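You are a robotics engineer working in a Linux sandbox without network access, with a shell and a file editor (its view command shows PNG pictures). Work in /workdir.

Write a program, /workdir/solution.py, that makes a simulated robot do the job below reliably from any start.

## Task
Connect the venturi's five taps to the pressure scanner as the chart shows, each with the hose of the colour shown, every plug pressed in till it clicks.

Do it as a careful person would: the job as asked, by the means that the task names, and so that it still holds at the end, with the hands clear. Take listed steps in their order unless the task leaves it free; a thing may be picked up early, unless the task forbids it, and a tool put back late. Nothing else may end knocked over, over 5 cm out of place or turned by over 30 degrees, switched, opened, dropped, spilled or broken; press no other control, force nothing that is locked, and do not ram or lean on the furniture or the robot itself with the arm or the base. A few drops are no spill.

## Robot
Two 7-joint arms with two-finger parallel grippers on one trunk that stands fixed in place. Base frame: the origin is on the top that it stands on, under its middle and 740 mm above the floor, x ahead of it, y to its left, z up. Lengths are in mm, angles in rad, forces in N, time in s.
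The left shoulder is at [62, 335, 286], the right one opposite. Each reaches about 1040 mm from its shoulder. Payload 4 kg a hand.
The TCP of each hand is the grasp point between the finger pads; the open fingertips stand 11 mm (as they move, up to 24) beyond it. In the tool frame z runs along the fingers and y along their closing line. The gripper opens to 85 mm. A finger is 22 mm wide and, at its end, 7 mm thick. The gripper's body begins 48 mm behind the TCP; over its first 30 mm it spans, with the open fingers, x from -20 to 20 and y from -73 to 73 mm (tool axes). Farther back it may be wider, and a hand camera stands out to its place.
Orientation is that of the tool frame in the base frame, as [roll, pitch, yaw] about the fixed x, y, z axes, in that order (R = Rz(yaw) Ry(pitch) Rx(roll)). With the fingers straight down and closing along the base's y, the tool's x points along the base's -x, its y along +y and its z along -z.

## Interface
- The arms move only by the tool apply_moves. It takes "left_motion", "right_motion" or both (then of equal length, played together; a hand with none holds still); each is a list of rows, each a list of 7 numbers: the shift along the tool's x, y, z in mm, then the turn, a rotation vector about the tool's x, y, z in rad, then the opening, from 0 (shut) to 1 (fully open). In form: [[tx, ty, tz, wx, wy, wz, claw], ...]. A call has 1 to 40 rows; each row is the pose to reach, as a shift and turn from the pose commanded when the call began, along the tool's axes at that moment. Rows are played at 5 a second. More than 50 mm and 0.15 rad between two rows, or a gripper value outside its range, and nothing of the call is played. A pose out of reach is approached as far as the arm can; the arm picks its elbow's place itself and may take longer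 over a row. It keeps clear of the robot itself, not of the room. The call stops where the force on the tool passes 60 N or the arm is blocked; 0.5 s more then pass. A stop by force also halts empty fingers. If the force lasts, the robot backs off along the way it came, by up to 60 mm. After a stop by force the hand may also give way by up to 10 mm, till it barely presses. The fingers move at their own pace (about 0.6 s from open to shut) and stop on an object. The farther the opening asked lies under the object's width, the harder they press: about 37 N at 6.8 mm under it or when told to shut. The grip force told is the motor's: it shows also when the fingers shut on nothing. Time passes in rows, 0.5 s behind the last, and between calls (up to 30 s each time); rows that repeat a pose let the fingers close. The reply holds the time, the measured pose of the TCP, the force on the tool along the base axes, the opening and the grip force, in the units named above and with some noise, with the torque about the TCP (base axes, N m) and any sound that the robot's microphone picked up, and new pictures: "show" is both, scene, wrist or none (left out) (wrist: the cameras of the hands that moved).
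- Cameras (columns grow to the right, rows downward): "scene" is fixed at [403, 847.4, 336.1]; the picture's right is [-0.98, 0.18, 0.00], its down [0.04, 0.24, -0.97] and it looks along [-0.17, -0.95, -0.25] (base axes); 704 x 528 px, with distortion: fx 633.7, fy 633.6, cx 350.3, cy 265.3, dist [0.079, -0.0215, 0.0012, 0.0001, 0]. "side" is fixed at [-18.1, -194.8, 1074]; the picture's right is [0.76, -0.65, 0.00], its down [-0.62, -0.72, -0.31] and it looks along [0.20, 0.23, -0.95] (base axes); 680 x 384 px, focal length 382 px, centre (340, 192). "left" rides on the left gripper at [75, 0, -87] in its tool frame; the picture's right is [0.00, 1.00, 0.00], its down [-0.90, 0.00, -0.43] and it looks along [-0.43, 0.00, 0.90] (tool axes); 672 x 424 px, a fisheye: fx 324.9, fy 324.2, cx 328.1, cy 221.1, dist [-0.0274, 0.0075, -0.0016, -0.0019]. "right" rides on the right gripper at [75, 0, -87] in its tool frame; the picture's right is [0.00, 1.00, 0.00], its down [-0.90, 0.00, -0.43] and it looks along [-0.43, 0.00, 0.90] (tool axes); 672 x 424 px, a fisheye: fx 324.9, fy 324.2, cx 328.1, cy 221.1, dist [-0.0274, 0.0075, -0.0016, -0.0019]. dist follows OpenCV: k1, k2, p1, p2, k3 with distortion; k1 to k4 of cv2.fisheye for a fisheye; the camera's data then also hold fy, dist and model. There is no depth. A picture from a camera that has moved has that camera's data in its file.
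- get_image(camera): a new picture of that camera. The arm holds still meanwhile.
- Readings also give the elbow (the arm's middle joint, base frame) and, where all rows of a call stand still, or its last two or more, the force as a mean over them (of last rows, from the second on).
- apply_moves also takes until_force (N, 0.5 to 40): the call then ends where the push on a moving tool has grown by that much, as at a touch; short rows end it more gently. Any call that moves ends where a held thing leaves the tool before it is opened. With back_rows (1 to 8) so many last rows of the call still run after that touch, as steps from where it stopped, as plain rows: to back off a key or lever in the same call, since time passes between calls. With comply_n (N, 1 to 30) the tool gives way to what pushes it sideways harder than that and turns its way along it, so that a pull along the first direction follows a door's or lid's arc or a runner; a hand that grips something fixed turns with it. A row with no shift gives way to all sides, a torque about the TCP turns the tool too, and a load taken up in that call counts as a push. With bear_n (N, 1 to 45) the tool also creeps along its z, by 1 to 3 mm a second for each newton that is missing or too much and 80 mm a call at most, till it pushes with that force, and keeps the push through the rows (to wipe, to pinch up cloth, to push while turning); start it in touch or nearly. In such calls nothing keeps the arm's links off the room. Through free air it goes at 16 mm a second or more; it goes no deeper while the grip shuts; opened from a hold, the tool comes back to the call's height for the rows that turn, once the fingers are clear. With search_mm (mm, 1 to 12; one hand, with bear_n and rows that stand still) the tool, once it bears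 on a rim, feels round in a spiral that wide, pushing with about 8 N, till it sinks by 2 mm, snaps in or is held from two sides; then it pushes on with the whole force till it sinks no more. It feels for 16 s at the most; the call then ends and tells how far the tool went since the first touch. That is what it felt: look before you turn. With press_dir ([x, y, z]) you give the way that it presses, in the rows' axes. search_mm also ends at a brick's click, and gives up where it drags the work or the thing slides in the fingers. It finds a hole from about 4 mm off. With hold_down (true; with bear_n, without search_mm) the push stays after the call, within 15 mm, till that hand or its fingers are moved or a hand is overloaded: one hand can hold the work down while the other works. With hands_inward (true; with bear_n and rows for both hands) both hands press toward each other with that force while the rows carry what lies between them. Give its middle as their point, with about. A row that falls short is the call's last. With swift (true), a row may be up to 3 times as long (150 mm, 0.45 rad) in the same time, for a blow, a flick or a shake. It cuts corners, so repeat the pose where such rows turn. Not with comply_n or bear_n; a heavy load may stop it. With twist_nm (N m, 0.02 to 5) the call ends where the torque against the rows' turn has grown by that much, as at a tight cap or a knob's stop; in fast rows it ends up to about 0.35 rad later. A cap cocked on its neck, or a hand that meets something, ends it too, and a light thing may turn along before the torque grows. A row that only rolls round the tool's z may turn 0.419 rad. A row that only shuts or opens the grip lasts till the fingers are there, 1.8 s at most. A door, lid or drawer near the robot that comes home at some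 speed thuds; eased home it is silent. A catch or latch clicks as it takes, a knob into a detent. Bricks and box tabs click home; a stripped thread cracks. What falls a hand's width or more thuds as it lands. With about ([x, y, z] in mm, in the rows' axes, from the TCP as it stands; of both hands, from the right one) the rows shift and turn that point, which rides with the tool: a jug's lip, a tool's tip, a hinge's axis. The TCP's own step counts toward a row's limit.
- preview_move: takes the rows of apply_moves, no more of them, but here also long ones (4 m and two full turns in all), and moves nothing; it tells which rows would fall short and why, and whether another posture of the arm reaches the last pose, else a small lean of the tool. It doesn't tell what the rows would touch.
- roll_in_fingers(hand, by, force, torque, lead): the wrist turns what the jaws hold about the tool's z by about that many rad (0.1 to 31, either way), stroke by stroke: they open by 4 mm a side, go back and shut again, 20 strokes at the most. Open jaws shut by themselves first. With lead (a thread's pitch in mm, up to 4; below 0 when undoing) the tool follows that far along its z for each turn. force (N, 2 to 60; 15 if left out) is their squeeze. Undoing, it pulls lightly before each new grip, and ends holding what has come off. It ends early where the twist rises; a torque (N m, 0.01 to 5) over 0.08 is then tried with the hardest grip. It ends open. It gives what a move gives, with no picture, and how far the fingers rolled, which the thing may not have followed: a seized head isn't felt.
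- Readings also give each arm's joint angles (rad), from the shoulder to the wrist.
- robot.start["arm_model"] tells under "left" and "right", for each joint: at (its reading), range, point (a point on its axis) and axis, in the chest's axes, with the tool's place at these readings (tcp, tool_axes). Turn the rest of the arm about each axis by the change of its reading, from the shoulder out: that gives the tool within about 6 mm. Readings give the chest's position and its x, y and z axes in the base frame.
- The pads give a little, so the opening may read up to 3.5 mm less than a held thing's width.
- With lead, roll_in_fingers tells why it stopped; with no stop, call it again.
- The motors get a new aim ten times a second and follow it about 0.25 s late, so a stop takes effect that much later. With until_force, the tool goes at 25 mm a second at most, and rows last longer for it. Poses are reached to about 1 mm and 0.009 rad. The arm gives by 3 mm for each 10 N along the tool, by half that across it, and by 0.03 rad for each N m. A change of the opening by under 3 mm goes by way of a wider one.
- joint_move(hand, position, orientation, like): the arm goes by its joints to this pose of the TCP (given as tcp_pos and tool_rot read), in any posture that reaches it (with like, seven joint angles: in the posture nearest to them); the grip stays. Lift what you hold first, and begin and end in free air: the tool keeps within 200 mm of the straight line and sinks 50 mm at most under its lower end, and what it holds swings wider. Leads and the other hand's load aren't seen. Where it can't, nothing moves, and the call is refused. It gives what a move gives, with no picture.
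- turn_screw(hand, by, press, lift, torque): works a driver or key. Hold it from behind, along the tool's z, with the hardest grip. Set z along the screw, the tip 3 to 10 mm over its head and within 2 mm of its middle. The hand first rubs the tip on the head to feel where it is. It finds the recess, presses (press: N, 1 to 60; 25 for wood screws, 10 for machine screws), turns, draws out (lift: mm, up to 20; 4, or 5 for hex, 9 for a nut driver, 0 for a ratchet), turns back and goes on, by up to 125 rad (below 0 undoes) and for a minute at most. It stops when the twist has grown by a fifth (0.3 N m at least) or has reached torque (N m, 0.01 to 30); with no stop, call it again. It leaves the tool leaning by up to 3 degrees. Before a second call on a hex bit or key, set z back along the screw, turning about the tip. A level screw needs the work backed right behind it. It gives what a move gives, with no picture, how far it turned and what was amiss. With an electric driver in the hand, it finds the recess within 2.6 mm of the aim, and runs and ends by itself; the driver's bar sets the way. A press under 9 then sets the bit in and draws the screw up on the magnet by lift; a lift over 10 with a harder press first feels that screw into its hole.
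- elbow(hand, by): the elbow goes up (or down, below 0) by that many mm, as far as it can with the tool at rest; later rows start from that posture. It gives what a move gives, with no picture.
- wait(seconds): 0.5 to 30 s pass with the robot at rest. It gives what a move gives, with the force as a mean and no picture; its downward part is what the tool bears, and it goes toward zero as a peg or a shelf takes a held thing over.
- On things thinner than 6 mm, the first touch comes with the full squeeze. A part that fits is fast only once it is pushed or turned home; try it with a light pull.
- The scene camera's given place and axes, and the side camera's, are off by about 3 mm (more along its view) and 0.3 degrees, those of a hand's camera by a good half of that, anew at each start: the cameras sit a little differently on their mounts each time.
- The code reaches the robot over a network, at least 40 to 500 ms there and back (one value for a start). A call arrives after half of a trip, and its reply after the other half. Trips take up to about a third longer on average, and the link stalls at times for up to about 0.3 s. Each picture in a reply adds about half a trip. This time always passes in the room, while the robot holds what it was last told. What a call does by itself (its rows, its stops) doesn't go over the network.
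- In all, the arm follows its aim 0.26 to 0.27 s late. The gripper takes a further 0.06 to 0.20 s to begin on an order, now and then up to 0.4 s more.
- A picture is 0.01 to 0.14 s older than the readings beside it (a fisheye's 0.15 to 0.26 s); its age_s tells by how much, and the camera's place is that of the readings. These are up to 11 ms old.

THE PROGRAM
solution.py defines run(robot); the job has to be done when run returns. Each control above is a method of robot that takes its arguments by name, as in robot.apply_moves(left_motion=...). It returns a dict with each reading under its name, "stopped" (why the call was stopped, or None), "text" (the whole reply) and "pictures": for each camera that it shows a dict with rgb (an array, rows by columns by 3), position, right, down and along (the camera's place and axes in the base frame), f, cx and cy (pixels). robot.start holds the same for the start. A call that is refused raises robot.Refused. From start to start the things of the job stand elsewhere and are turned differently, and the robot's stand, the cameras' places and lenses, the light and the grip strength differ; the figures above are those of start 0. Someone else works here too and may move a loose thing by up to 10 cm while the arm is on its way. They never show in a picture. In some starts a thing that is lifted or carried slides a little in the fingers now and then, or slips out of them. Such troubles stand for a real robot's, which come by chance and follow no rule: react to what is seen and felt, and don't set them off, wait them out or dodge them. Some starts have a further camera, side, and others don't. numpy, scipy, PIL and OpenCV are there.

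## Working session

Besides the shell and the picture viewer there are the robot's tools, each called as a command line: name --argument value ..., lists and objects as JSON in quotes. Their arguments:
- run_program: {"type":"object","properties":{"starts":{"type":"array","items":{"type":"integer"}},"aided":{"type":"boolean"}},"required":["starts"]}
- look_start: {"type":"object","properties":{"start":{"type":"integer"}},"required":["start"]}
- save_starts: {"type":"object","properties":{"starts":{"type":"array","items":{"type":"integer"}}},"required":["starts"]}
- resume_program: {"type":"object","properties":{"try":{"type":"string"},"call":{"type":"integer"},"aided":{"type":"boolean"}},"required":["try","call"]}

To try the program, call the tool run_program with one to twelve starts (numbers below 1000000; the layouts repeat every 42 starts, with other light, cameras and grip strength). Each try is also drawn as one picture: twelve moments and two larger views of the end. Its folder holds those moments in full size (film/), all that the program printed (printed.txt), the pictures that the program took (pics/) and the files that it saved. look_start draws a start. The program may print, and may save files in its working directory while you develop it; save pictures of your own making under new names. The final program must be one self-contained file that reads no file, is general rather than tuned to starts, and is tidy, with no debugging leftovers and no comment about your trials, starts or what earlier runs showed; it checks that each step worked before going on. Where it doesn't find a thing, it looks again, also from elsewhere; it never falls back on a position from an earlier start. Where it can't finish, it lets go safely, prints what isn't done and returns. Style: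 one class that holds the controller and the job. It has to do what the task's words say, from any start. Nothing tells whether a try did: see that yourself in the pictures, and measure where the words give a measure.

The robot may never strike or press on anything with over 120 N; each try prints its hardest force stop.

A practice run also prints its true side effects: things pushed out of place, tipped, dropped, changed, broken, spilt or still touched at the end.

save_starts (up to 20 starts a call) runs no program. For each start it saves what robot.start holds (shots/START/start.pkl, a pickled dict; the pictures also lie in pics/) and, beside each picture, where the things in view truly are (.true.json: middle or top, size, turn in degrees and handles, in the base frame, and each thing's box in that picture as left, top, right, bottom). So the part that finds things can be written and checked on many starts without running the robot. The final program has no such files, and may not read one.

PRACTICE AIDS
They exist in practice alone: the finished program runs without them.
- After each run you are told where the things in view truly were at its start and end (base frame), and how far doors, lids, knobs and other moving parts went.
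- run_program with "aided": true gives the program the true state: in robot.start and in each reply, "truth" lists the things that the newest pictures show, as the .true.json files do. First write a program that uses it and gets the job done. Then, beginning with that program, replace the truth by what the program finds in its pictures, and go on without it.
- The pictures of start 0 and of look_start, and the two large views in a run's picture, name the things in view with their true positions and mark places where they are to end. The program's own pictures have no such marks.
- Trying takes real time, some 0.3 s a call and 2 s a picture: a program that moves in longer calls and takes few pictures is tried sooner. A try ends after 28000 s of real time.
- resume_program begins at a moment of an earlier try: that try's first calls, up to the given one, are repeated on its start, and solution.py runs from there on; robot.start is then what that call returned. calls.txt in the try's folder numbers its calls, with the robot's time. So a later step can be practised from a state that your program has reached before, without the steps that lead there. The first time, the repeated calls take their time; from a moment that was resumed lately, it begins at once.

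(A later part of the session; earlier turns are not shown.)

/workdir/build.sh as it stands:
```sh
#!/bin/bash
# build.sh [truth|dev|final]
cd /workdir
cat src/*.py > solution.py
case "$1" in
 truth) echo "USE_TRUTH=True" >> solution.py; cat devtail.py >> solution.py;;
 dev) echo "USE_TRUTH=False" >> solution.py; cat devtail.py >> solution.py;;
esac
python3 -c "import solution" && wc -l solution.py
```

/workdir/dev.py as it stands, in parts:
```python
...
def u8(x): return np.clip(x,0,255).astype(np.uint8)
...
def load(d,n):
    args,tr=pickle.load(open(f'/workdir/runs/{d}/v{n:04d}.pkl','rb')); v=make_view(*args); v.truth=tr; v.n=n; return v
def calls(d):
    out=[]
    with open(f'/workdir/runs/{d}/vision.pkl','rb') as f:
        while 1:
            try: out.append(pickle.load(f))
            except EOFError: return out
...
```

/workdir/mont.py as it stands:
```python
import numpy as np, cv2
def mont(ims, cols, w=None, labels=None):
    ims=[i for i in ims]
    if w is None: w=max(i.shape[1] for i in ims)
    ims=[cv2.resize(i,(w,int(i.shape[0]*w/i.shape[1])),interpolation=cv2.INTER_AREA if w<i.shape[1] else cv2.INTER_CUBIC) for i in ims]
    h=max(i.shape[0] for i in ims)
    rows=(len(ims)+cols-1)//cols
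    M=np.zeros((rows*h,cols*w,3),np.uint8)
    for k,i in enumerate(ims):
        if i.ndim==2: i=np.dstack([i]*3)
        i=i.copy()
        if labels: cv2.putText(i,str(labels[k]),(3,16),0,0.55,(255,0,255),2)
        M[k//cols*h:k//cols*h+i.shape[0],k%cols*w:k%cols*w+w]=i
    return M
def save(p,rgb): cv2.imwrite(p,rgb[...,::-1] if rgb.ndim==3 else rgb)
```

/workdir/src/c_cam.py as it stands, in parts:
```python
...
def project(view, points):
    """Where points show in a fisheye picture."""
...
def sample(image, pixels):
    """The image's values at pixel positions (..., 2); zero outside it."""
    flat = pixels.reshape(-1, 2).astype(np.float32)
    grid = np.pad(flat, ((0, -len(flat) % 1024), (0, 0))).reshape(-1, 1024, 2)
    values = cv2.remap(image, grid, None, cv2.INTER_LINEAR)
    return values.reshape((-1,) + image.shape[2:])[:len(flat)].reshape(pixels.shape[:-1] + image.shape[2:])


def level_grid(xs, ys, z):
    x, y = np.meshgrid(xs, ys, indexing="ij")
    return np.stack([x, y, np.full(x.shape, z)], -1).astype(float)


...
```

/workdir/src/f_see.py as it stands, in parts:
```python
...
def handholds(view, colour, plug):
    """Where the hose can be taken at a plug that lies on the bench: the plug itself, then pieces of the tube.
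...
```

run_program --starts '[28,29,30,31,32,33,34,35,36,37,38,39]'

```text
start 28: the program ran to its end; ended at 900 s after 359 calls; force stops 0; side effects: none; picture: runs/028_start28/film.png
truly, at the start (base frame, mm): red pressure hose middle [373.0, -225.0, 12.0]; red hose plug middle [254.0, -208.0, 8.0], turned -86.0 degrees; red hose plug middle [486.0, -195.0, 8.0], turned -89.0 degrees; yellow pressure hose middle [355.0, -364.0, 4.0]; yellow hose plug middle [249.0, -315.0, 8.0], turned -102.0 degrees; yellow hose plug middle [472.0, -362.0, 8.0], turned -102.0 degrees; green pressure hose middle [406.0, -112.0, 4.0]; green hose plug middle [294.0, -144.0, 8.0], turned -61.0 degrees; green hose plug middle [493.0, -33.0, 8.0], turned -61.0 degrees; blue pressure hose middle [311.0, -213.0, 9.0]; blue hose plug middle [203.0, -171.0, 8.0], turned -99.0 degrees; blue hose plug middle [428.0, -208.0, 8.0], turned -102.0 degrees; white pressure hose middle [233.0, -65.0, 4.0]; white hose plug middle [118.0, -41.0, 8.0], turned -89.0 degrees; white hose plug middle [346.0, -35.0, 8.0], turned -89.0 degrees; hose chart middle [572.0, 236.0, 133.0], turned -94.0 degrees
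truly, at the end (base frame, mm): red pressure hose middle [320.0, 220.0, 105.0]; red hose plug middle [255.0, 270.0, 57.0], turned -58.0 degrees; red hose plug middle [375.0, 215.0, 55.0], turned -49.0 degrees; yellow pressure hose middle [328.0, 175.0, 107.0]; yellow hose plug middle [375.0, 106.0, 55.0], turned 15.0 degrees; yellow hose plug middle [255.0, 215.0, 57.0], turned 77.0 degrees; green pressure hose middle [302.0, 230.0, 107.0]; green hose plug middle [375.0, 270.0, 55.0], turned 144.0 degrees; green hose plug middle [255.0, 160.0, 57.0], turned 98.0 degrees; blue pressure hose middle [302.0, 64.0, 112.0]; blue hose plug middle [255.0, 105.0, 57.0], turned -82.0 degrees; blue hose plug middle [375.0, 50.0, 55.0], turned 154.0 degrees; white pressure hose middle [304.0, 114.0, 99.0]; white hose plug middle [375.0, 160.0, 55.0], turned -158.0 degrees; white hose plug middle [255.0, 50.0, 57.0], turned 86.0 degrees; cell thumb nut middle [310.0, 615.0, 8.0], turned -90.0 degrees
All five hoses are connected.

start 29: the program ran to its end; ended at 1343 s after 706 calls; force stops 0; side effects: none; picture: runs/028_start29/film.png
truly, at the start (base frame, mm): red pressure hose middle [322.0, -180.0, 4.0]; red hose plug middle [205.0, -165.0, 8.0], turned -84.0 degrees; red hose plug middle [432.0, -140.0, 8.0], turned -84.0 degrees; yellow pressure hose middle [164.0, -284.0, 4.0]; yellow hose plug middle [76.0, -208.0, 8.0], turned -118.0 degrees; yellow hose plug middle [278.0, -314.0, 8.0], turned -118.0 degrees; green pressure hose middle [175.0, 28.0, 4.0]; green hose plug middle [74.0, 87.0, 8.0], turned -107.0 degrees; green hose plug middle [292.0, 20.0, 8.0], turned -107.0 degrees; blue pressure hose middle [160.0, -228.0,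 4.0]; blue hose plug middle [69.0, -155.0, 8.0], turned -115.0 degrees; blue hose plug middle [274.0, -253.0, 8.0], turned -115.0 degrees; white pressure hose middle [362.0, -79.0, 4.0]; white hose plug middle [256.0, -29.0, 8.0], turned -102.0 degrees; white hose plug middle [479.0, -77.0, 8.0], turned -102.0 degrees; venturi logbook middle [578.0, -290.0, 7.0], turned -177.0 degrees
truly, at the end (base frame, mm): red pressure hose middle [281.0, 313.0, 109.0]; red hose plug middle [325.0, 265.0, 55.0], turned 33.0 degrees; red hose plug middle [205.0, 320.0, 57.0], turned 12.0 degrees; yellow pressure hose middle [276.0, 224.0, 104.0]; yellow hose plug middle [325.0, 155.0, 55.0], turned 80.0 degrees; yellow hose plug middle [205.0, 265.0, 57.0], turned 73.0 degrees; green pressure hose middle [175.0, 28.0, 4.0]; green hose plug middle [74.0, 87.0, 8.0], turned -107.0 degrees; green hose plug middle [292.0, 20.0, 8.0], turned -107.0 degrees; blue pressure hose middle [257.0, 102.0, 108.0]; blue hose plug middle [205.0, 155.0, 57.0], turned -59.0 degrees; blue hose plug middle [325.0, 100.0, 55.0], turned -119.0 degrees; white pressure hose middle [249.0, 168.0, 95.0]; white hose plug middle [325.0, 210.0, 55.0], turned 162.0 degrees; white hose plug middle [205.0, 100.0, 57.0], turned 159.0 degrees; cell thumb nut middle [325.0, 665.0, 8.0], turned -90.0 degrees
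Setback: the hose was not found where a hand can take it
Setback: the hose was not found where a hand can take it
Setback: the hose was not found where a hand can take it
Setback: the hose was not found where a hand can take it
Setback: the hose was not found where a hand can take it
Setback: the hose was not found where a hand can take it
Setback: the hose was not found where a hand can take it
Setback: the hose was not found where a hand can take it
Setback: the hose was not found where a hand can take it
Setback: the hose was not found where a hand can take it
Setback: the hose was not found where a hand can take it
Setback: the hose was not found where a hand can take it
Setback: the hose was not found where a hand can take it
Setback: the hose was not found where a hand can take it
Setback: the hose was not found where a hand can take it
Setback: the hose was not found where a hand can take it
Setback: the hose was not found where a hand can take it
Setback: the hose was not found where a hand can take it
Not connected: green

start 30: the program ran to its end; ended at 805 s after 354 calls; force stops 0; side effects: none; picture: runs/028_start30/film.png
truly, at the start (base frame, mm): red pressure hose middle [194.0, -54.0, 7.0]; red hose plug middle [77.0, -38.0, 8.0], turned -84.0 degrees; red hose plug middle [308.0, -21.0, 8.0], turned -88.0 degrees; yellow pressure hose middle [329.0, -290.0, 4.0]; yellow hose plug middle [212.0, -289.0, 8.0], turned -78.0 degrees; yellow hose plug middle [435.0, -240.0, 8.0], turned -78.0 degrees; green pressure hose middle [288.0, -41.0, 4.0]; green hose plug middle [179.0, -1.0, 8.0], turned -97.0 degrees; green hose plug middle [405.0, -28.0, 8.0], turned -97.0 degrees; blue pressure hose middle [255.0, -239.0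, 4.0]; blue hose plug middle [139.0, -225.0, 8.0], turned -84.0 degrees; blue hose plug middle [365.0, -200.0, 8.0], turned -84.0 degrees; white pressure hose middle [253.0, -137.0, 4.0]; white hose plug middle [138.0, -157.0, 8.0], turned -67.0 degrees; white hose plug middle [347.0, -68.0, 8.0], turned -67.0 degrees; hose chart middle [498.0, 224.0, 133.0], turned -95.0 degrees
truly, at the end (base frame, mm): red pressure hose middle [281.0, 314.0, 98.0]; red hose plug middle [325.0, 265.0, 55.0], turned 20.0 degrees; red hose plug middle [205.0, 320.0, 57.0], turned 14.0 degrees; yellow pressure hose middle [265.0, 221.0, 103.0]; yellow hose plug middle [325.0, 155.0, 55.0], turned 131.0 degrees; yellow hose plug middle [205.0, 265.0, 57.0], turned 159.0 degrees; green pressure hose middle [277.0, 256.0, 106.0]; green hose plug middle [205.0, 210.0, 57.0], turned 32.0 degrees; green hose plug middle [325.0, 320.0, 55.0], turned -31.0 degrees; blue pressure hose middle [258.0, 113.0, 108.0]; blue hose plug middle [205.0, 155.0, 57.0], turned -91.0 degrees; blue hose plug middle [325.0, 100.0, 55.0], turned 126.0 degrees; white pressure hose middle [272.0, 147.0, 99.0]; white hose plug middle [205.0, 100.0, 57.0], turned -25.0 degrees; white hose plug middle [325.0, 210.0, 55.0], turned -140.0 degrees; cell thumb nut middle [325.0, 665.0, 8.0], turned -90.0 degrees
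All five hoses are connected.

start 31: the program ran to its end; ended at 737 s after 341 calls; force stops 0; side effects: none; picture: runs/028_start31/film.png
truly, at the start (base frame, mm): red pressure hose middle [206.0, -245.0, 4.0]; red hose plug middle [106.0, -186.0, 8.0], turned -108.0 degrees; red hose plug middle [322.0, -249.0, 9.0], turned -105.0 degrees; yellow pressure hose middle [335.0, -370.0, 4.0]; yellow hose plug middle [219.0, -389.0, 8.0], turned -68.0 degrees; yellow hose plug middle [430.0, -303.0, 8.0], turned -68.0 degrees; green pressure hose middle [213.0, -93.0, 4.0]; green hose plug middle [108.0, -40.0, 8.0], turned -103.0 degrees; green hose plug middle [330.0, -92.0, 8.0], turned -103.0 degrees; blue pressure hose middle [334.0, -244.0, 6.0]; blue hose plug middle [221.0, -234.0, 9.0], turned -85.0 degrees; blue hose plug middle [428.0, -182.0, 8.0], turned -67.0 degrees; white pressure hose middle [382.0, -183.0, 4.0]; white hose plug middle [271.0, -174.0, 8.0], turned -83.0 degrees; white hose plug middle [498.0, -146.0, 8.0], turned -83.0 degrees; hose chart middle [577.0, 99.0, 133.0], turned -89.0 degrees
truly, at the end (base frame, mm): red pressure hose middle [307.0, 219.0, 103.0]; red hose plug middle [255.0, 270.0, 57.0], turned -55.0 degrees; red hose plug middle [375.0, 215.0, 55.0], turned -149.0 degrees; yellow pressure hose middle [329.0, 174.0, 106.0]; yellow hose plug middle [375.0, 105.0, 55.0], turned 36.0 degrees; yellow hose plug middle [255.0, 215.0, 57.0], turned 43.0 degrees; green pressure hose middle [324.0, 201.0, 108.0]; green hose plug middle [255.0, 160.0, 57.0], turned -75.0 degrees; green hose plug middle [375.0, 270.0, 55.0], turned -107.0 degrees; blue pressure hose middle [304.0, 59.0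, 113.0]; blue hose plug middle [255.0, 105.0, 57.0], turned -88.0 degrees; blue hose plug middle [375.0, 50.0, 55.0], turned 164.0 degrees; white pressure hose middle [303.0, 119.0, 106.0]; white hose plug middle [375.0, 160.0, 55.0], turned 145.0 degrees; white hose plug middle [255.0, 50.0, 57.0], turned 136.0 degrees; cell thumb nut middle [310.0, 615.0, 8.0], turned -90.0 degrees
All five hoses are connected.

start 32: the program ran to its end; ended at 758 s after 348 calls; force stops 0; side effects: none; picture: runs/028_start32/film.png
truly, at the start (base frame, mm): red pressure hose middle [284.0, -216.0, 4.0]; red hose plug middle [171.0, -184.0, 8.0], turned -93.0 degrees; red hose plug middle [398.0, -195.0, 8.0], turned -93.0 degrees; yellow pressure hose middle [252.0, -367.0, 4.0]; yellow hose plug middle [150.0, -309.0, 8.0], turned -107.0 degrees; yellow hose plug middle [369.0, -374.0, 8.0], turned -107.0 degrees; green pressure hose middle [199.0, -80.0, 4.0]; green hose plug middle [110.0, -4.0, 8.0], turned -117.0 degrees; green hose plug middle [312.0, -109.0, 8.0], turned -117.0 degrees; blue pressure hose middle [298.0, -269.0, 4.0]; blue hose plug middle [185.0, -236.0, 8.0], turned -93.0 degrees; blue hose plug middle [413.0, -249.0, 8.0], turned -93.0 degrees; white pressure hose middle [182.0, -142.0, 4.0]; white hose plug middle [95.0, -64.0, 8.0], turned -119.0 degrees; white hose plug middle [295.0, -173.0, 8.0], turned -119.0 degrees; hose chart middle [583.0, 128.0, 133.0], turned -87.0 degrees
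truly, at the end (base frame, mm): red pressure hose middle [315.0, 218.0, 104.0]; red hose plug middle [255.0, 270.0, 57.0], turned -44.0 degrees; red hose plug middle [375.0, 215.0, 55.0], turned -48.0 degrees; yellow pressure hose middle [315.0, 159.0, 109.0]; yellow hose plug middle [255.0, 215.0, 57.0], turned -52.0 degrees; yellow hose plug middle [375.0, 105.0, 55.0], turned 142.0 degrees; green pressure hose middle [323.0, 200.0, 108.0]; green hose plug middle [255.0, 160.0, 57.0], turned -73.0 degrees; green hose plug middle [375.0, 270.0, 55.0], turned -101.0 degrees; blue pressure hose middle [304.0, 58.0, 113.0]; blue hose plug middle [255.0, 105.0, 57.0], turned -93.0 degrees; blue hose plug middle [375.0, 50.0, 55.0], turned -179.0 degrees; white pressure hose middle [300.0, 119.0, 101.0]; white hose plug middle [375.0, 160.0, 55.0], turned 167.0 degrees; white hose plug middle [255.0, 50.0, 57.0], turned 135.0 degrees; cell thumb nut middle [375.0, 615.0, 8.0], turned -90.0 degrees
All five hoses are connected.

start 33: the program ran to its end; ended at 784 s after 354 calls; force stops 0; side effects: none; picture: runs/028_start33/film.png
truly, at the start (base frame, mm): red pressure hose middle [419.0, -99.0, 4.0]; red hose plug middle [306.0, -63.0, 8.0], turned -94.0 degrees; red hose plug middle [534.0, -81.0, 8.0], turned -95.0 degrees; yellow pressure hose middle [299.0, -371.0, 4.0]; yellow hose plug middle [184.0, -355.0, 8.0], turned -85.0 degrees; yellow hose plug middle [411.0, -334.0, 8.0], turned -85.0 degrees; green pressure hose middle [309.0, -97.0, 8.0]; green hose plug middle [193.0, -76.0, 8.0], turned -87.0 degrees; green hose plug middle [422.0, -65.0, 8.0], turned -89.0 degrees; blue pressure hose middle [337.0, -241.0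, 4.0]; blue hose plug middle [220.0, -245.0, 8.0], turned -75.0 degrees; blue hose plug middle [440.0, -185.0, 8.0], turned -75.0 degrees; white pressure hose middle [266.0, -176.0, 4.0]; white hose plug middle [154.0, -143.0, 8.0], turned -93.0 degrees; white hose plug middle [381.0, -155.0, 8.0], turned -93.0 degrees; hose chart middle [543.0, 248.0, 133.0], turned -79.0 degrees
truly, at the end (base frame, mm): red pressure hose middle [321.0, 267.0, 113.0]; red hose plug middle [375.0, 215.0, 55.0], turned 30.0 degrees; red hose plug middle [255.0, 270.0, 57.0], turned 155.0 degrees; yellow pressure hose middle [330.0, 174.0, 103.0]; yellow hose plug middle [375.0, 105.0, 55.0], turned 39.0 degrees; yellow hose plug middle [255.0, 215.0, 57.0], turned 36.0 degrees; green pressure hose middle [328.0, 208.0, 106.0]; green hose plug middle [255.0, 160.0, 57.0], turned 35.0 degrees; green hose plug middle [375.0, 270.0, 55.0], turned -8.0 degrees; blue pressure hose middle [305.0, 58.0, 113.0]; blue hose plug middle [255.0, 105.0, 57.0], turned -89.0 degrees; blue hose plug middle [375.0, 50.0, 55.0], turned 176.0 degrees; white pressure hose middle [300.0, 119.0, 100.0]; white hose plug middle [375.0, 160.0, 55.0], turned 166.0 degrees; white hose plug middle [255.0, 50.0, 57.0], turned 135.0 degrees; cell thumb nut middle [310.0, 615.0, 8.0], turned -90.0 degrees
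All five hoses are connected.

start 34: the program ran to its end; ended at 903 s after 367 calls; force stops 0; side effects: none; picture: runs/028_start34/film.png
truly, at the start (base frame, mm): red pressure hose middle [275.0, -152.0, 4.0]; red hose plug middle [160.0, -128.0, 8.0], turned -89.0 degrees; red hose plug middle [389.0, -124.0, 8.0], turned -90.0 degrees; yellow pressure hose middle [273.0, -323.0, 4.0]; yellow hose plug middle [156.0, -331.0, 8.0], turned -73.0 degrees; yellow hose plug middle [374.0, -264.0, 8.0], turned -73.0 degrees; green pressure hose middle [191.0, 16.0, 6.0]; green hose plug middle [105.0, 95.0, 8.0], turned -119.0 degrees; green hose plug middle [304.0, -15.0, 8.0], turned -119.0 degrees; blue pressure hose middle [141.0, -139.0, 4.0]; blue hose plug middle [26.0, -117.0, 8.0], turned -87.0 degrees; blue hose plug middle [253.0, -106.0, 8.0], turned -87.0 degrees; white pressure hose middle [219.0, -94.0, 4.0]; white hose plug middle [110.0, -38.0, 8.0], turned -106.0 degrees; white hose plug middle [329.0, -101.0, 8.0], turned -106.0 degrees; venturi logbook middle [578.0, -290.0, 7.0], turned -177.0 degrees
truly, at the end (base frame, mm): red pressure hose middle [279.0, 309.0, 96.0]; red hose plug middle [325.0, 265.0, 55.0], turned 60.0 degrees; red hose plug middle [205.0, 320.0, 57.0], turned -24.0 degrees; yellow pressure hose middle [273.0, 218.0, 112.0]; yellow hose plug middle [205.0, 265.0, 57.0], turned -33.0 degrees; yellow hose plug middle [325.0, 155.0, 55.0], turned 140.0 degrees; green pressure hose middle [253.0, 275.0, 108.0]; green hose plug middle [325.0, 320.0, 55.0], turned -156.0 degrees; green hose plug middle [205.0, 210.0, 57.0], turned 155.0 degrees; blue pressure hose middle [254.0, 109.0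, 112.0]; blue hose plug middle [205.0, 155.0, 57.0], turned -94.0 degrees; blue hose plug middle [325.0, 100.0, 55.0], turned 169.0 degrees; white pressure hose middle [273.0, 145.0, 108.0]; white hose plug middle [205.0, 100.0, 57.0], turned -18.0 degrees; white hose plug middle [325.0, 210.0, 55.0], turned -108.0 degrees; hose chart middle [526.0, 302.0, 133.0], turned -88.0 degrees
All five hoses are connected.

start 35: the program ran to its end; ended at 898 s after 347 calls; force stops 0; side effects: none; picture: runs/028_start35/film.png
truly, at the start (base frame, mm): red pressure hose middle [361.0, -77.0, 15.0]; red hose plug middle [253.0, -29.0, 8.0], turned -102.0 degrees; red hose plug middle [478.0, -74.0, 8.0], turned -102.0 degrees; yellow pressure hose middle [305.0, -267.0, 4.0]; yellow hose plug middle [191.0, -244.0, 8.0], turned -89.0 degrees; yellow hose plug middle [419.0, -238.0, 8.0], turned -88.0 degrees; green pressure hose middle [219.0, -64.0, 4.0]; green hose plug middle [104.0, -43.0, 8.0], turned -87.0 degrees; green hose plug middle [332.0, -30.0, 8.0], turned -87.0 degrees; blue pressure hose middle [237.0, -211.0, 4.0]; blue hose plug middle [122.0, -187.0, 8.0], turned -89.0 degrees; blue hose plug middle [350.0, -181.0, 8.0], turned -89.0 degrees; white pressure hose middle [267.0, -138.0, 4.0]; white hose plug middle [151.0, -125.0, 8.0], turned -83.0 degrees; white hose plug middle [377.0, -97.0, 8.0], turned -83.0 degrees; venturi logbook middle [578.0, -290.0, 7.0], turned -177.0 degrees
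truly, at the end (base frame, mm): red pressure hose middle [282.0, 308.0, 98.0]; red hose plug middle [325.0, 265.0, 55.0], turned 62.0 degrees; red hose plug middle [205.0, 320.0, 57.0], turned -15.0 degrees; yellow pressure hose middle [266.0, 222.0, 106.0]; yellow hose plug middle [325.0, 155.0, 55.0], turned 117.0 degrees; yellow hose plug middle [205.0, 264.0, 57.0], turned 147.0 degrees; green pressure hose middle [276.0, 259.0, 108.0]; green hose plug middle [205.0, 210.0, 57.0], turned 34.0 degrees; green hose plug middle [325.0, 320.0, 55.0], turned -17.0 degrees; blue pressure hose middle [255.0, 108.0, 113.0]; blue hose plug middle [205.0, 155.0, 57.0], turned -89.0 degrees; blue hose plug middle [325.0, 100.0, 55.0], turned 178.0 degrees; white pressure hose middle [255.0, 170.0, 104.0]; white hose plug middle [325.0, 210.0, 55.0], turned 45.0 degrees; white hose plug middle [205.0, 100.0, 57.0], turned 171.0 degrees; hose chart middle [503.0, 323.0, 133.0], turned -79.0 degrees
All five hoses are connected.

start 36: the program ran to its end; ended at 857 s after 368 calls; force stops 0; side effects: none; picture: runs/028_start36/film.png
truly, at the start (base frame, mm): red pressure hose middle [363.0, -199.0, 4.0]; red hose plug middle [260.0, -142.0, 8.0], turned -107.0 degrees; red hose plug middle [479.0, -202.0, 8.0], turned -105.0 degrees; yellow pressure hose middle [178.0, -425.0, 4.0]; yellow hose plug middle [63.0, -406.0, 8.0], turned -86.0 degrees; yellow hose plug middle [290.0, -392.0, 8.0], turned -86.0 degrees; green pressure hose middle [264.0, -152.0, 4.0]; green hose plug middle [147.0, -150.0, 8.0], turned -78.0 degrees; green hose plug middle [370.0, -102.0, 8.0], turned -78.0 degrees; blue pressure hose middle [262.0, -344.0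, 4.0]; blue hose plug middle [146.0, -325.0, 8.0], turned -86.0 degrees; blue hose plug middle [373.0, -309.0, 8.0], turned -86.0 degrees; white pressure hose middle [260.0, -249.0, 4.0]; white hose plug middle [144.0, -267.0, 8.0], turned -68.0 degrees; white hose plug middle [354.0, -180.0, 8.0], turned -66.0 degrees; hose chart middle [534.0, 125.0, 133.0], turned -85.0 degrees
truly, at the end (base frame, mm): red pressure hose middle [258.0, 174.0, 101.0]; red hose plug middle [205.0, 220.0, 57.0], turned -6.0 degrees; red hose plug middle [325.0, 165.0, 55.0], turned -138.0 degrees; yellow pressure hose middle [254.0, 96.0, 105.0]; yellow hose plug middle [205.0, 165.0, 57.0], turned -77.0 degrees; yellow hose plug middle [325.0, 55.0, 55.0], turned -144.0 degrees; green pressure hose middle [272.0, 151.0, 107.0]; green hose plug middle [205.0, 110.0, 57.0], turned -88.0 degrees; green hose plug middle [325.0, 220.0, 55.0], turned -116.0 degrees; blue pressure hose middle [253.0, 9.0, 108.0]; blue hose plug middle [205.0, 55.0, 57.0], turned -106.0 degrees; blue hose plug middle [325.0, 0.0, 55.0], turned 154.0 degrees; white pressure hose middle [274.0, 41.0, 103.0]; white hose plug middle [205.0, 0.0, 57.0], turned -52.0 degrees; white hose plug middle [325.0, 110.0, 55.0], turned -124.0 degrees; cell thumb nut middle [325.0, 565.0, 8.0], turned -90.0 degrees
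All five hoses are connected.

start 37: the program ran to its end; ended at 830 s after 330 calls; force stops 0; side effects: none; picture: runs/028_start37/film.png
truly, at the start (base frame, mm): red pressure hose middle [275.0, -210.0, 4.0]; red hose plug middle [161.0, -180.0, 8.0], turned -92.0 degrees; red hose plug middle [389.0, -185.0, 8.0], turned -91.0 degrees; yellow pressure hose middle [275.0, -335.0, 4.0]; yellow hose plug middle [158.0, -324.0, 8.0], turned -82.0 degrees; yellow hose plug middle [384.0, -293.0, 8.0], turned -82.0 degrees; green pressure hose middle [251.0, -84.0, 4.0]; green hose plug middle [141.0, -43.0, 8.0], turned -97.0 degrees; green hose plug middle [368.0, -71.0, 8.0], turned -97.0 degrees; blue pressure hose middle [391.0, -284.0, 4.0]; blue hose plug middle [274.0, -296.0, 8.0], turned -71.0 degrees; blue hose plug middle [489.0, -220.0, 8.0], turned -71.0 degrees; white pressure hose middle [185.0, -147.0, 4.0]; white hose plug middle [88.0, -86.0, 8.0], turned -112.0 degrees; white hose plug middle [300.0, -172.0, 8.0], turned -112.0 degrees; hose chart middle [591.0, 114.0, 133.0], turned -90.0 degrees
truly, at the end (base frame, mm): red pressure hose middle [313.0, 215.0, 105.0]; red hose plug middle [255.0, 270.0, 57.0], turned -65.0 degrees; red hose plug middle [375.0, 215.0, 55.0], turned -44.0 degrees; yellow pressure hose middle [308.0, 152.0, 107.0]; yellow hose plug middle [255.0, 215.0, 57.0], turned -62.0 degrees; yellow hose plug middle [375.0, 105.0, 55.0], turned 156.0 degrees; green pressure hose middle [322.0, 200.0, 108.0]; green hose plug middle [255.0, 160.0, 57.0], turned -92.0 degrees; green hose plug middle [375.0, 270.0, 55.0], turned -95.0 degrees; blue pressure hose middle [304.0, 59.0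, 113.0]; blue hose plug middle [254.0, 105.0, 57.0], turned -88.0 degrees; blue hose plug middle [375.0, 50.0, 55.0], turned 180.0 degrees; white pressure hose middle [303.0, 114.0, 106.0]; white hose plug middle [375.0, 160.0, 55.0], turned 163.0 degrees; white hose plug middle [255.0, 50.0, 57.0], turned 132.0 degrees; yellow wedge baffle middle [242.0, 591.0, 5.0], turned -160.0 degrees
All five hoses are connected.

start 38: the program ran to its end; ended at 802 s after 337 calls; force stops 0; side effects: none; picture: runs/028_start38/film.png
truly, at the start (base frame, mm): red pressure hose middle [234.0, -252.0, 4.0]; red hose plug middle [117.0, -233.0, 8.0], turned -86.0 degrees; red hose plug middle [345.0, -216.0, 8.0], turned -85.0 degrees; yellow pressure hose middle [259.0, -363.0, 4.0]; yellow hose plug middle [151.0, -319.0, 8.0], turned -99.0 degrees; yellow hose plug middle [376.0, -355.0, 8.0], turned -99.0 degrees; green pressure hose middle [211.0, -93.0, 4.0]; green hose plug middle [117.0, -22.0, 8.0], turned -114.0 degrees; green hose plug middle [326.0, -114.0, 8.0], turned -114.0 degrees; blue pressure hose middle [336.0, -270.0, 5.0]; blue hose plug middle [221.0, -248.0, 8.0], turned -89.0 degrees; blue hose plug middle [449.0, -239.0, 8.0], turned -88.0 degrees; white pressure hose middle [307.0, -199.0, 11.0]; white hose plug middle [193.0, -210.0, 8.0], turned -76.0 degrees; white hose plug middle [415.0, -156.0, 8.0], turned -77.0 degrees; venturi logbook middle [628.0, -340.0, 7.0], turned -177.0 degrees
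truly, at the end (base frame, mm): red pressure hose middle [310.0, 238.0, 119.0]; red hose plug middle [255.0, 270.0, 57.0], turned -41.0 degrees; red hose plug middle [375.0, 215.0, 55.0], turned 135.0 degrees; yellow pressure hose middle [328.0, 174.0, 106.0]; yellow hose plug middle [375.0, 105.0, 55.0], turned 29.0 degrees; yellow hose plug middle [255.0, 215.0, 57.0], turned 71.0 degrees; green pressure hose middle [324.0, 203.0, 110.0]; green hose plug middle [255.0, 160.0, 57.0], turned -76.0 degrees; green hose plug middle [375.0, 270.0, 55.0], turned -100.0 degrees; blue pressure hose middle [305.0, 62.0, 114.0]; blue hose plug middle [255.0, 105.0, 57.0], turned -92.0 degrees; blue hose plug middle [375.0, 50.0, 55.0], turned 143.0 degrees; white pressure hose middle [306.0, 113.0, 107.0]; white hose plug middle [375.0, 160.0, 55.0], turned 142.0 degrees; white hose plug middle [255.0, 50.0, 57.0], turned 132.0 degrees; cell thumb nut middle [310.0, 615.0, 8.0], turned -90.0 degrees
All five hoses are connected.

start 39: the program ran to its end; ended at 1038 s after 429 calls; force stops 0; side effects: none; picture: runs/028_start39/film.png
truly, at the start (base frame, mm): red pressure hose middle [172.0, -194.0, 4.0]; red hose plug middle [58.0, -164.0, 8.0], turned -91.0 degrees; red hose plug middle [286.0, -169.0, 8.0], turned -91.0 degrees; yellow pressure hose middle [223.0, -306.0, 5.0]; yellow hose plug middle [123.0, -245.0, 8.0], turned -110.0 degrees; yellow hose plug middle [340.0, -317.0, 8.0], turned -110.0 degrees; green pressure hose middle [251.0, -41.0, 4.0]; green hose plug middle [134.0, -41.0, 8.0], turned -76.0 degrees; green hose plug middle [355.0, 12.0, 8.0], turned -76.0 degrees; blue pressure hose middle [140.0, -258.0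, 4.0]; blue hose plug middle [32.0, -211.0, 8.0], turned -100.0 degrees; blue hose plug middle [257.0, -252.0, 8.0], turned -100.0 degrees; white pressure hose middle [220.0, -133.0, 4.0]; white hose plug middle [104.0, -117.0, 8.0], turned -84.0 degrees; white hose plug middle [331.0, -94.0, 8.0], turned -84.0 degrees; venturi logbook middle [578.0, -290.0, 7.0], turned -177.0 degrees
truly, at the end (base frame, mm): red pressure hose middle [280.0, 308.0, 93.0]; red hose plug middle [325.0, 265.0, 55.0], turned 43.0 degrees; red hose plug middle [205.0, 320.0, 57.0], turned -23.0 degrees; yellow pressure hose middle [276.0, 223.0, 104.0]; yellow hose plug middle [325.0, 155.0, 55.0], turned 90.0 degrees; yellow hose plug middle [205.0, 265.0, 57.0], turned 68.0 degrees; green pressure hose middle [253.0, 275.0, 106.0]; green hose plug middle [325.0, 320.0, 55.0], turned -163.0 degrees; green hose plug middle [205.0, 210.0, 57.0], turned 111.0 degrees; blue pressure hose middle [255.0, 113.0, 95.0]; blue hose plug middle [205.0, 155.0, 57.0], turned -130.0 degrees; blue hose plug middle [325.0, 100.0, 55.0], turned 129.0 degrees; white pressure hose middle [248.0, 169.0, 95.0]; white hose plug middle [325.0, 210.0, 55.0], turned 161.0 degrees; white hose plug middle [205.0, 100.0, 57.0], turned 154.0 degrees; cell thumb nut middle [325.0, 665.0, 8.0], turned -90.0 degrees
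All five hoses are connected.
```

```bash
cd /workdir; ls runs/028_start29 runs/028_start29/pics | head -20 | tr '\n' ' '; ls runs/028_start29/pics | wc -l; awk '{printf "%s:%s ", $1, substr($4,1,1)}' runs/028_start29/calls.txt | cut -c1150-1700; grep -l thud runs/028_*/calls.txt
```

```text
runs/028_start29: calls.txt film film.png pics printed.txt solution.py  runs/028_start29/pics: 000_left.json 000_left.png 000_right.json 000_right.png 000_scene.json 000_scene.png 000_side.json 000_side.png 012_left.json 012_left.png 017_left.json 388
:g 211:w 212:g 213:a 214:g 215:a 216:a 217:g 218:g 219:a 220:a 221:g 222:a 223:a 224:a 225:g 226:a 227:a 228:a 229:a 230:a 231:a 232:a 233:a 234:a 235:a 236:a 237:a 238:j 239:j 240:j 241:j 242:j 243:j 244:j 245:j 246:j 247:w 248:g 249:j 250:j 251:j 252:w 253:g 254:j 255:w 256:g 257:j 258:w 259:g 260:j 261:w 262:g 263:j 264:j 265:j 266:j 267:w 268:g 269:j 270:w 271:g 272:j 273:j 274:w 275:g 276:j 277:w 278:g 279:j 280:w 281:g 282:j 283:w 284:g 285:j 286:j 287:j 288:w 289:g 290:j 291:w 292:g 293:j 294:j 295:w 296:g 297:j 298:w 299:g 300:j 301:w 30
```

```bash
cd /workdir && ls runs/028_start29/pics | grep png | awk -F_ '$1>245 && $1<275' | tr '\n' ' '; python3 - <<'E'
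import cv2,glob,numpy as np
fs=[f for f in sorted(glob.glob('runs/028_start29/pics/*.png')) if 250<int(f.split('/')[-1][:3])<275]
cv2.imwrite('tmp/a.png',np.hstack([cv2.imread(fs[2]),cv2.imread(fs[4])])); print(fs[2],fs[4])
E
```

```text
247_right.png 249_right.png 251_right.png 254_right.png 255_left.png 258_left.png 263_right.png runs/028_start29/pics/255_left.png runs/028_start29/pics/263_right.png
```

View /workdir/tmp/a.png

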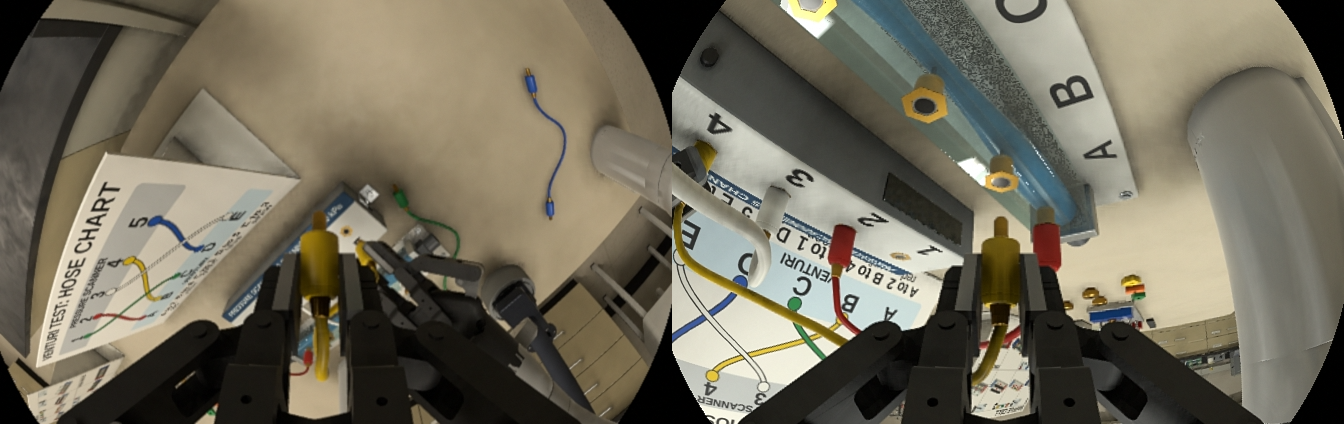

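```bash
cd /workdir && ./build.sh dev && echo "SIM_CAP = 660" >> solution.py && sed -n '238p;250p;290p' runs/028_start29/calls.txt
```

```text
1698 solution.py
238 488.6 s joint_move
250 523.2 s joint_move
290 592.2 s joint_move
```

run_program --starts '[29]' --aided true

```text
start 29: the program ran to its end; ended at 661 s after 328 calls; force stops 0; side effects: none; picture: runs/029_start29/film.png
truly, at the start (base frame, mm): red pressure hose middle [322.0, -180.0, 4.0]; red hose plug middle [205.0, -165.0, 8.0], turned -84.0 degrees; red hose plug middle [432.0, -140.0, 8.0], turned -84.0 degrees; yellow pressure hose middle [164.0, -284.0, 4.0]; yellow hose plug middle [76.0, -208.0, 8.0], turned -118.0 degrees; yellow hose plug middle [278.0, -314.0, 8.0], turned -118.0 degrees; green pressure hose middle [175.0, 28.0, 4.0]; green hose plug middle [74.0, 87.0, 8.0], turned -107.0 degrees; green hose plug middle [292.0, 20.0, 8.0], turned -107.0 degrees; blue pressure hose middle [160.0, -228.0, 4.0]; blue hose plug middle [69.0, -155.0, 8.0], turned -115.0 degrees; blue hose plug middle [274.0, -253.0, 8.0], turned -115.0 degrees; white pressure hose middle [362.0, -79.0, 4.0]; white hose plug middle [256.0, -29.0, 8.0], turned -102.0 degrees; white hose plug middle [479.0, -77.0, 8.0], turned -102.0 degrees; venturi logbook middle [578.0, -290.0, 7.0], turned -177.0 degrees
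truly, at the end (base frame, mm): red pressure hose middle [282.0, 314.0, 109.0]; red hose plug middle [325.0, 265.0, 55.0], turned 31.0 degrees; red hose plug middle [205.0, 320.0, 57.0], turned 16.0 degrees; yellow pressure hose middle [261.0, 213.0, 105.0]; yellow hose plug middle [205.0, 265.0, 57.0], turned 48.0 degrees; yellow hose plug middle [325.0, 155.0, 55.0], turned -125.0 degrees; green pressure hose middle [175.0, 28.0, 4.0]; green hose plug middle [74.0, 87.0, 8.0], turned -107.0 degrees; green hose plug middle [292.0, 20.0, 8.0], turned -107.0 degrees; blue pressure hose middle [160.0, -228.0, 4.0]; blue hose plug middle [69.0, -155.0, 8.0], turned -115.0 degrees; blue hose plug middle [274.0, -253.0, 8.0], turned -115.0 degrees; white pressure hose middle [248.0, 168.0, 102.0]; white hose plug middle [325.0, 210.0, 55.0], turned 164.0 degrees; white hose plug middle [205.0, 100.0, 57.0], turned 155.0 degrees; cell thumb nut middle [325.0, 665.0, 8.0], turned -90.0 degrees
```

```bash
cd /workdir; grep "green\]" runs/029_start29/log.txt | grep lying | head -6 | sed -E 's/ +/ /g' | cut -c1-220; cat > e29.py <<'E'
from dev import *
d='029_start29'; cs=[c for c in calls(d) if c[0]=='lying_plugs' and c[1][1]=='green']
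ims=[]
for c in (cs[0],cs[2],cs[4]):
    v=load(d,c[1][0][1]); g=level_grid(np.arange(400,-20,-1.),np.arange(220,-200,-1.),4)
    ims.append(u8(sample(v.rgb,project(v,g)))[...,::-1])
    print([[round(float(h.cost),1) for h in handholds(v,'green',p)] for p in c[2]])
cv2.imwrite('tmp/a.png',np.hstack(ims))
E
python3 e29.py
```

```text
 = lying_plugs [{hand=right n=239} green] -> [{centre=[286.56 21.32 7.94] axis=[ 0.96 -0.29 -0. ] score=0.88}] (0.3s)
 = lying_plugs [{hand=right n=242} green] -> [{centre=[287.31 21.6 7.97] axis=[ 0.96 -0.29 0. ] score=0.85}] (0.3s)
 = lying_plugs [{hand=right n=246} green] -> [{centre=[286.16 21.66 7.97] axis=[ 0.95 -0.3 -0. ] score=0.91} {centre=[80.16 84.8 7.96] axis=[-0.95 0.3 -0.01] score=0.83}] (0.3s)
 = lying_plugs [{hand=right n=249} green] -> [{centre=[287.05 20.28 7.96] axis=[ 0.96 -0.27 -0. ] score=0.81}] (0.3s)
 = lying_plugs [{hand=left n=255} green] -> [{centre=[287.03 21.88 7.95] axis=[ 0.96 -0.29 -0. ] score=0.83} {centre=[80.47 85.04 7.95] axis=[-0.96 0.29 -0.01] score=0.81}] (0.3s)
 = lying_plugs [{hand=left n=258} green] -> [{centre=[79.85 84.84 7.96] axis=[-0.95 0.3 -0. ] score=0.80}] (0.3s)
[[0.0, 24.9, 24.6, 25.1, 5.0, 5.6]]
[[0.0, 24.7, 24.7, 25.8, 14.5, 5.5], [0.0, 3.5, 5.7, 11.9, 18.8, 19.8]]
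[[0.0, 24.3, 25.0, 23.5, 5.0, 5.5], [0.0, 3.5, 5.7, 13.1, 18.7, 19.6]]
```

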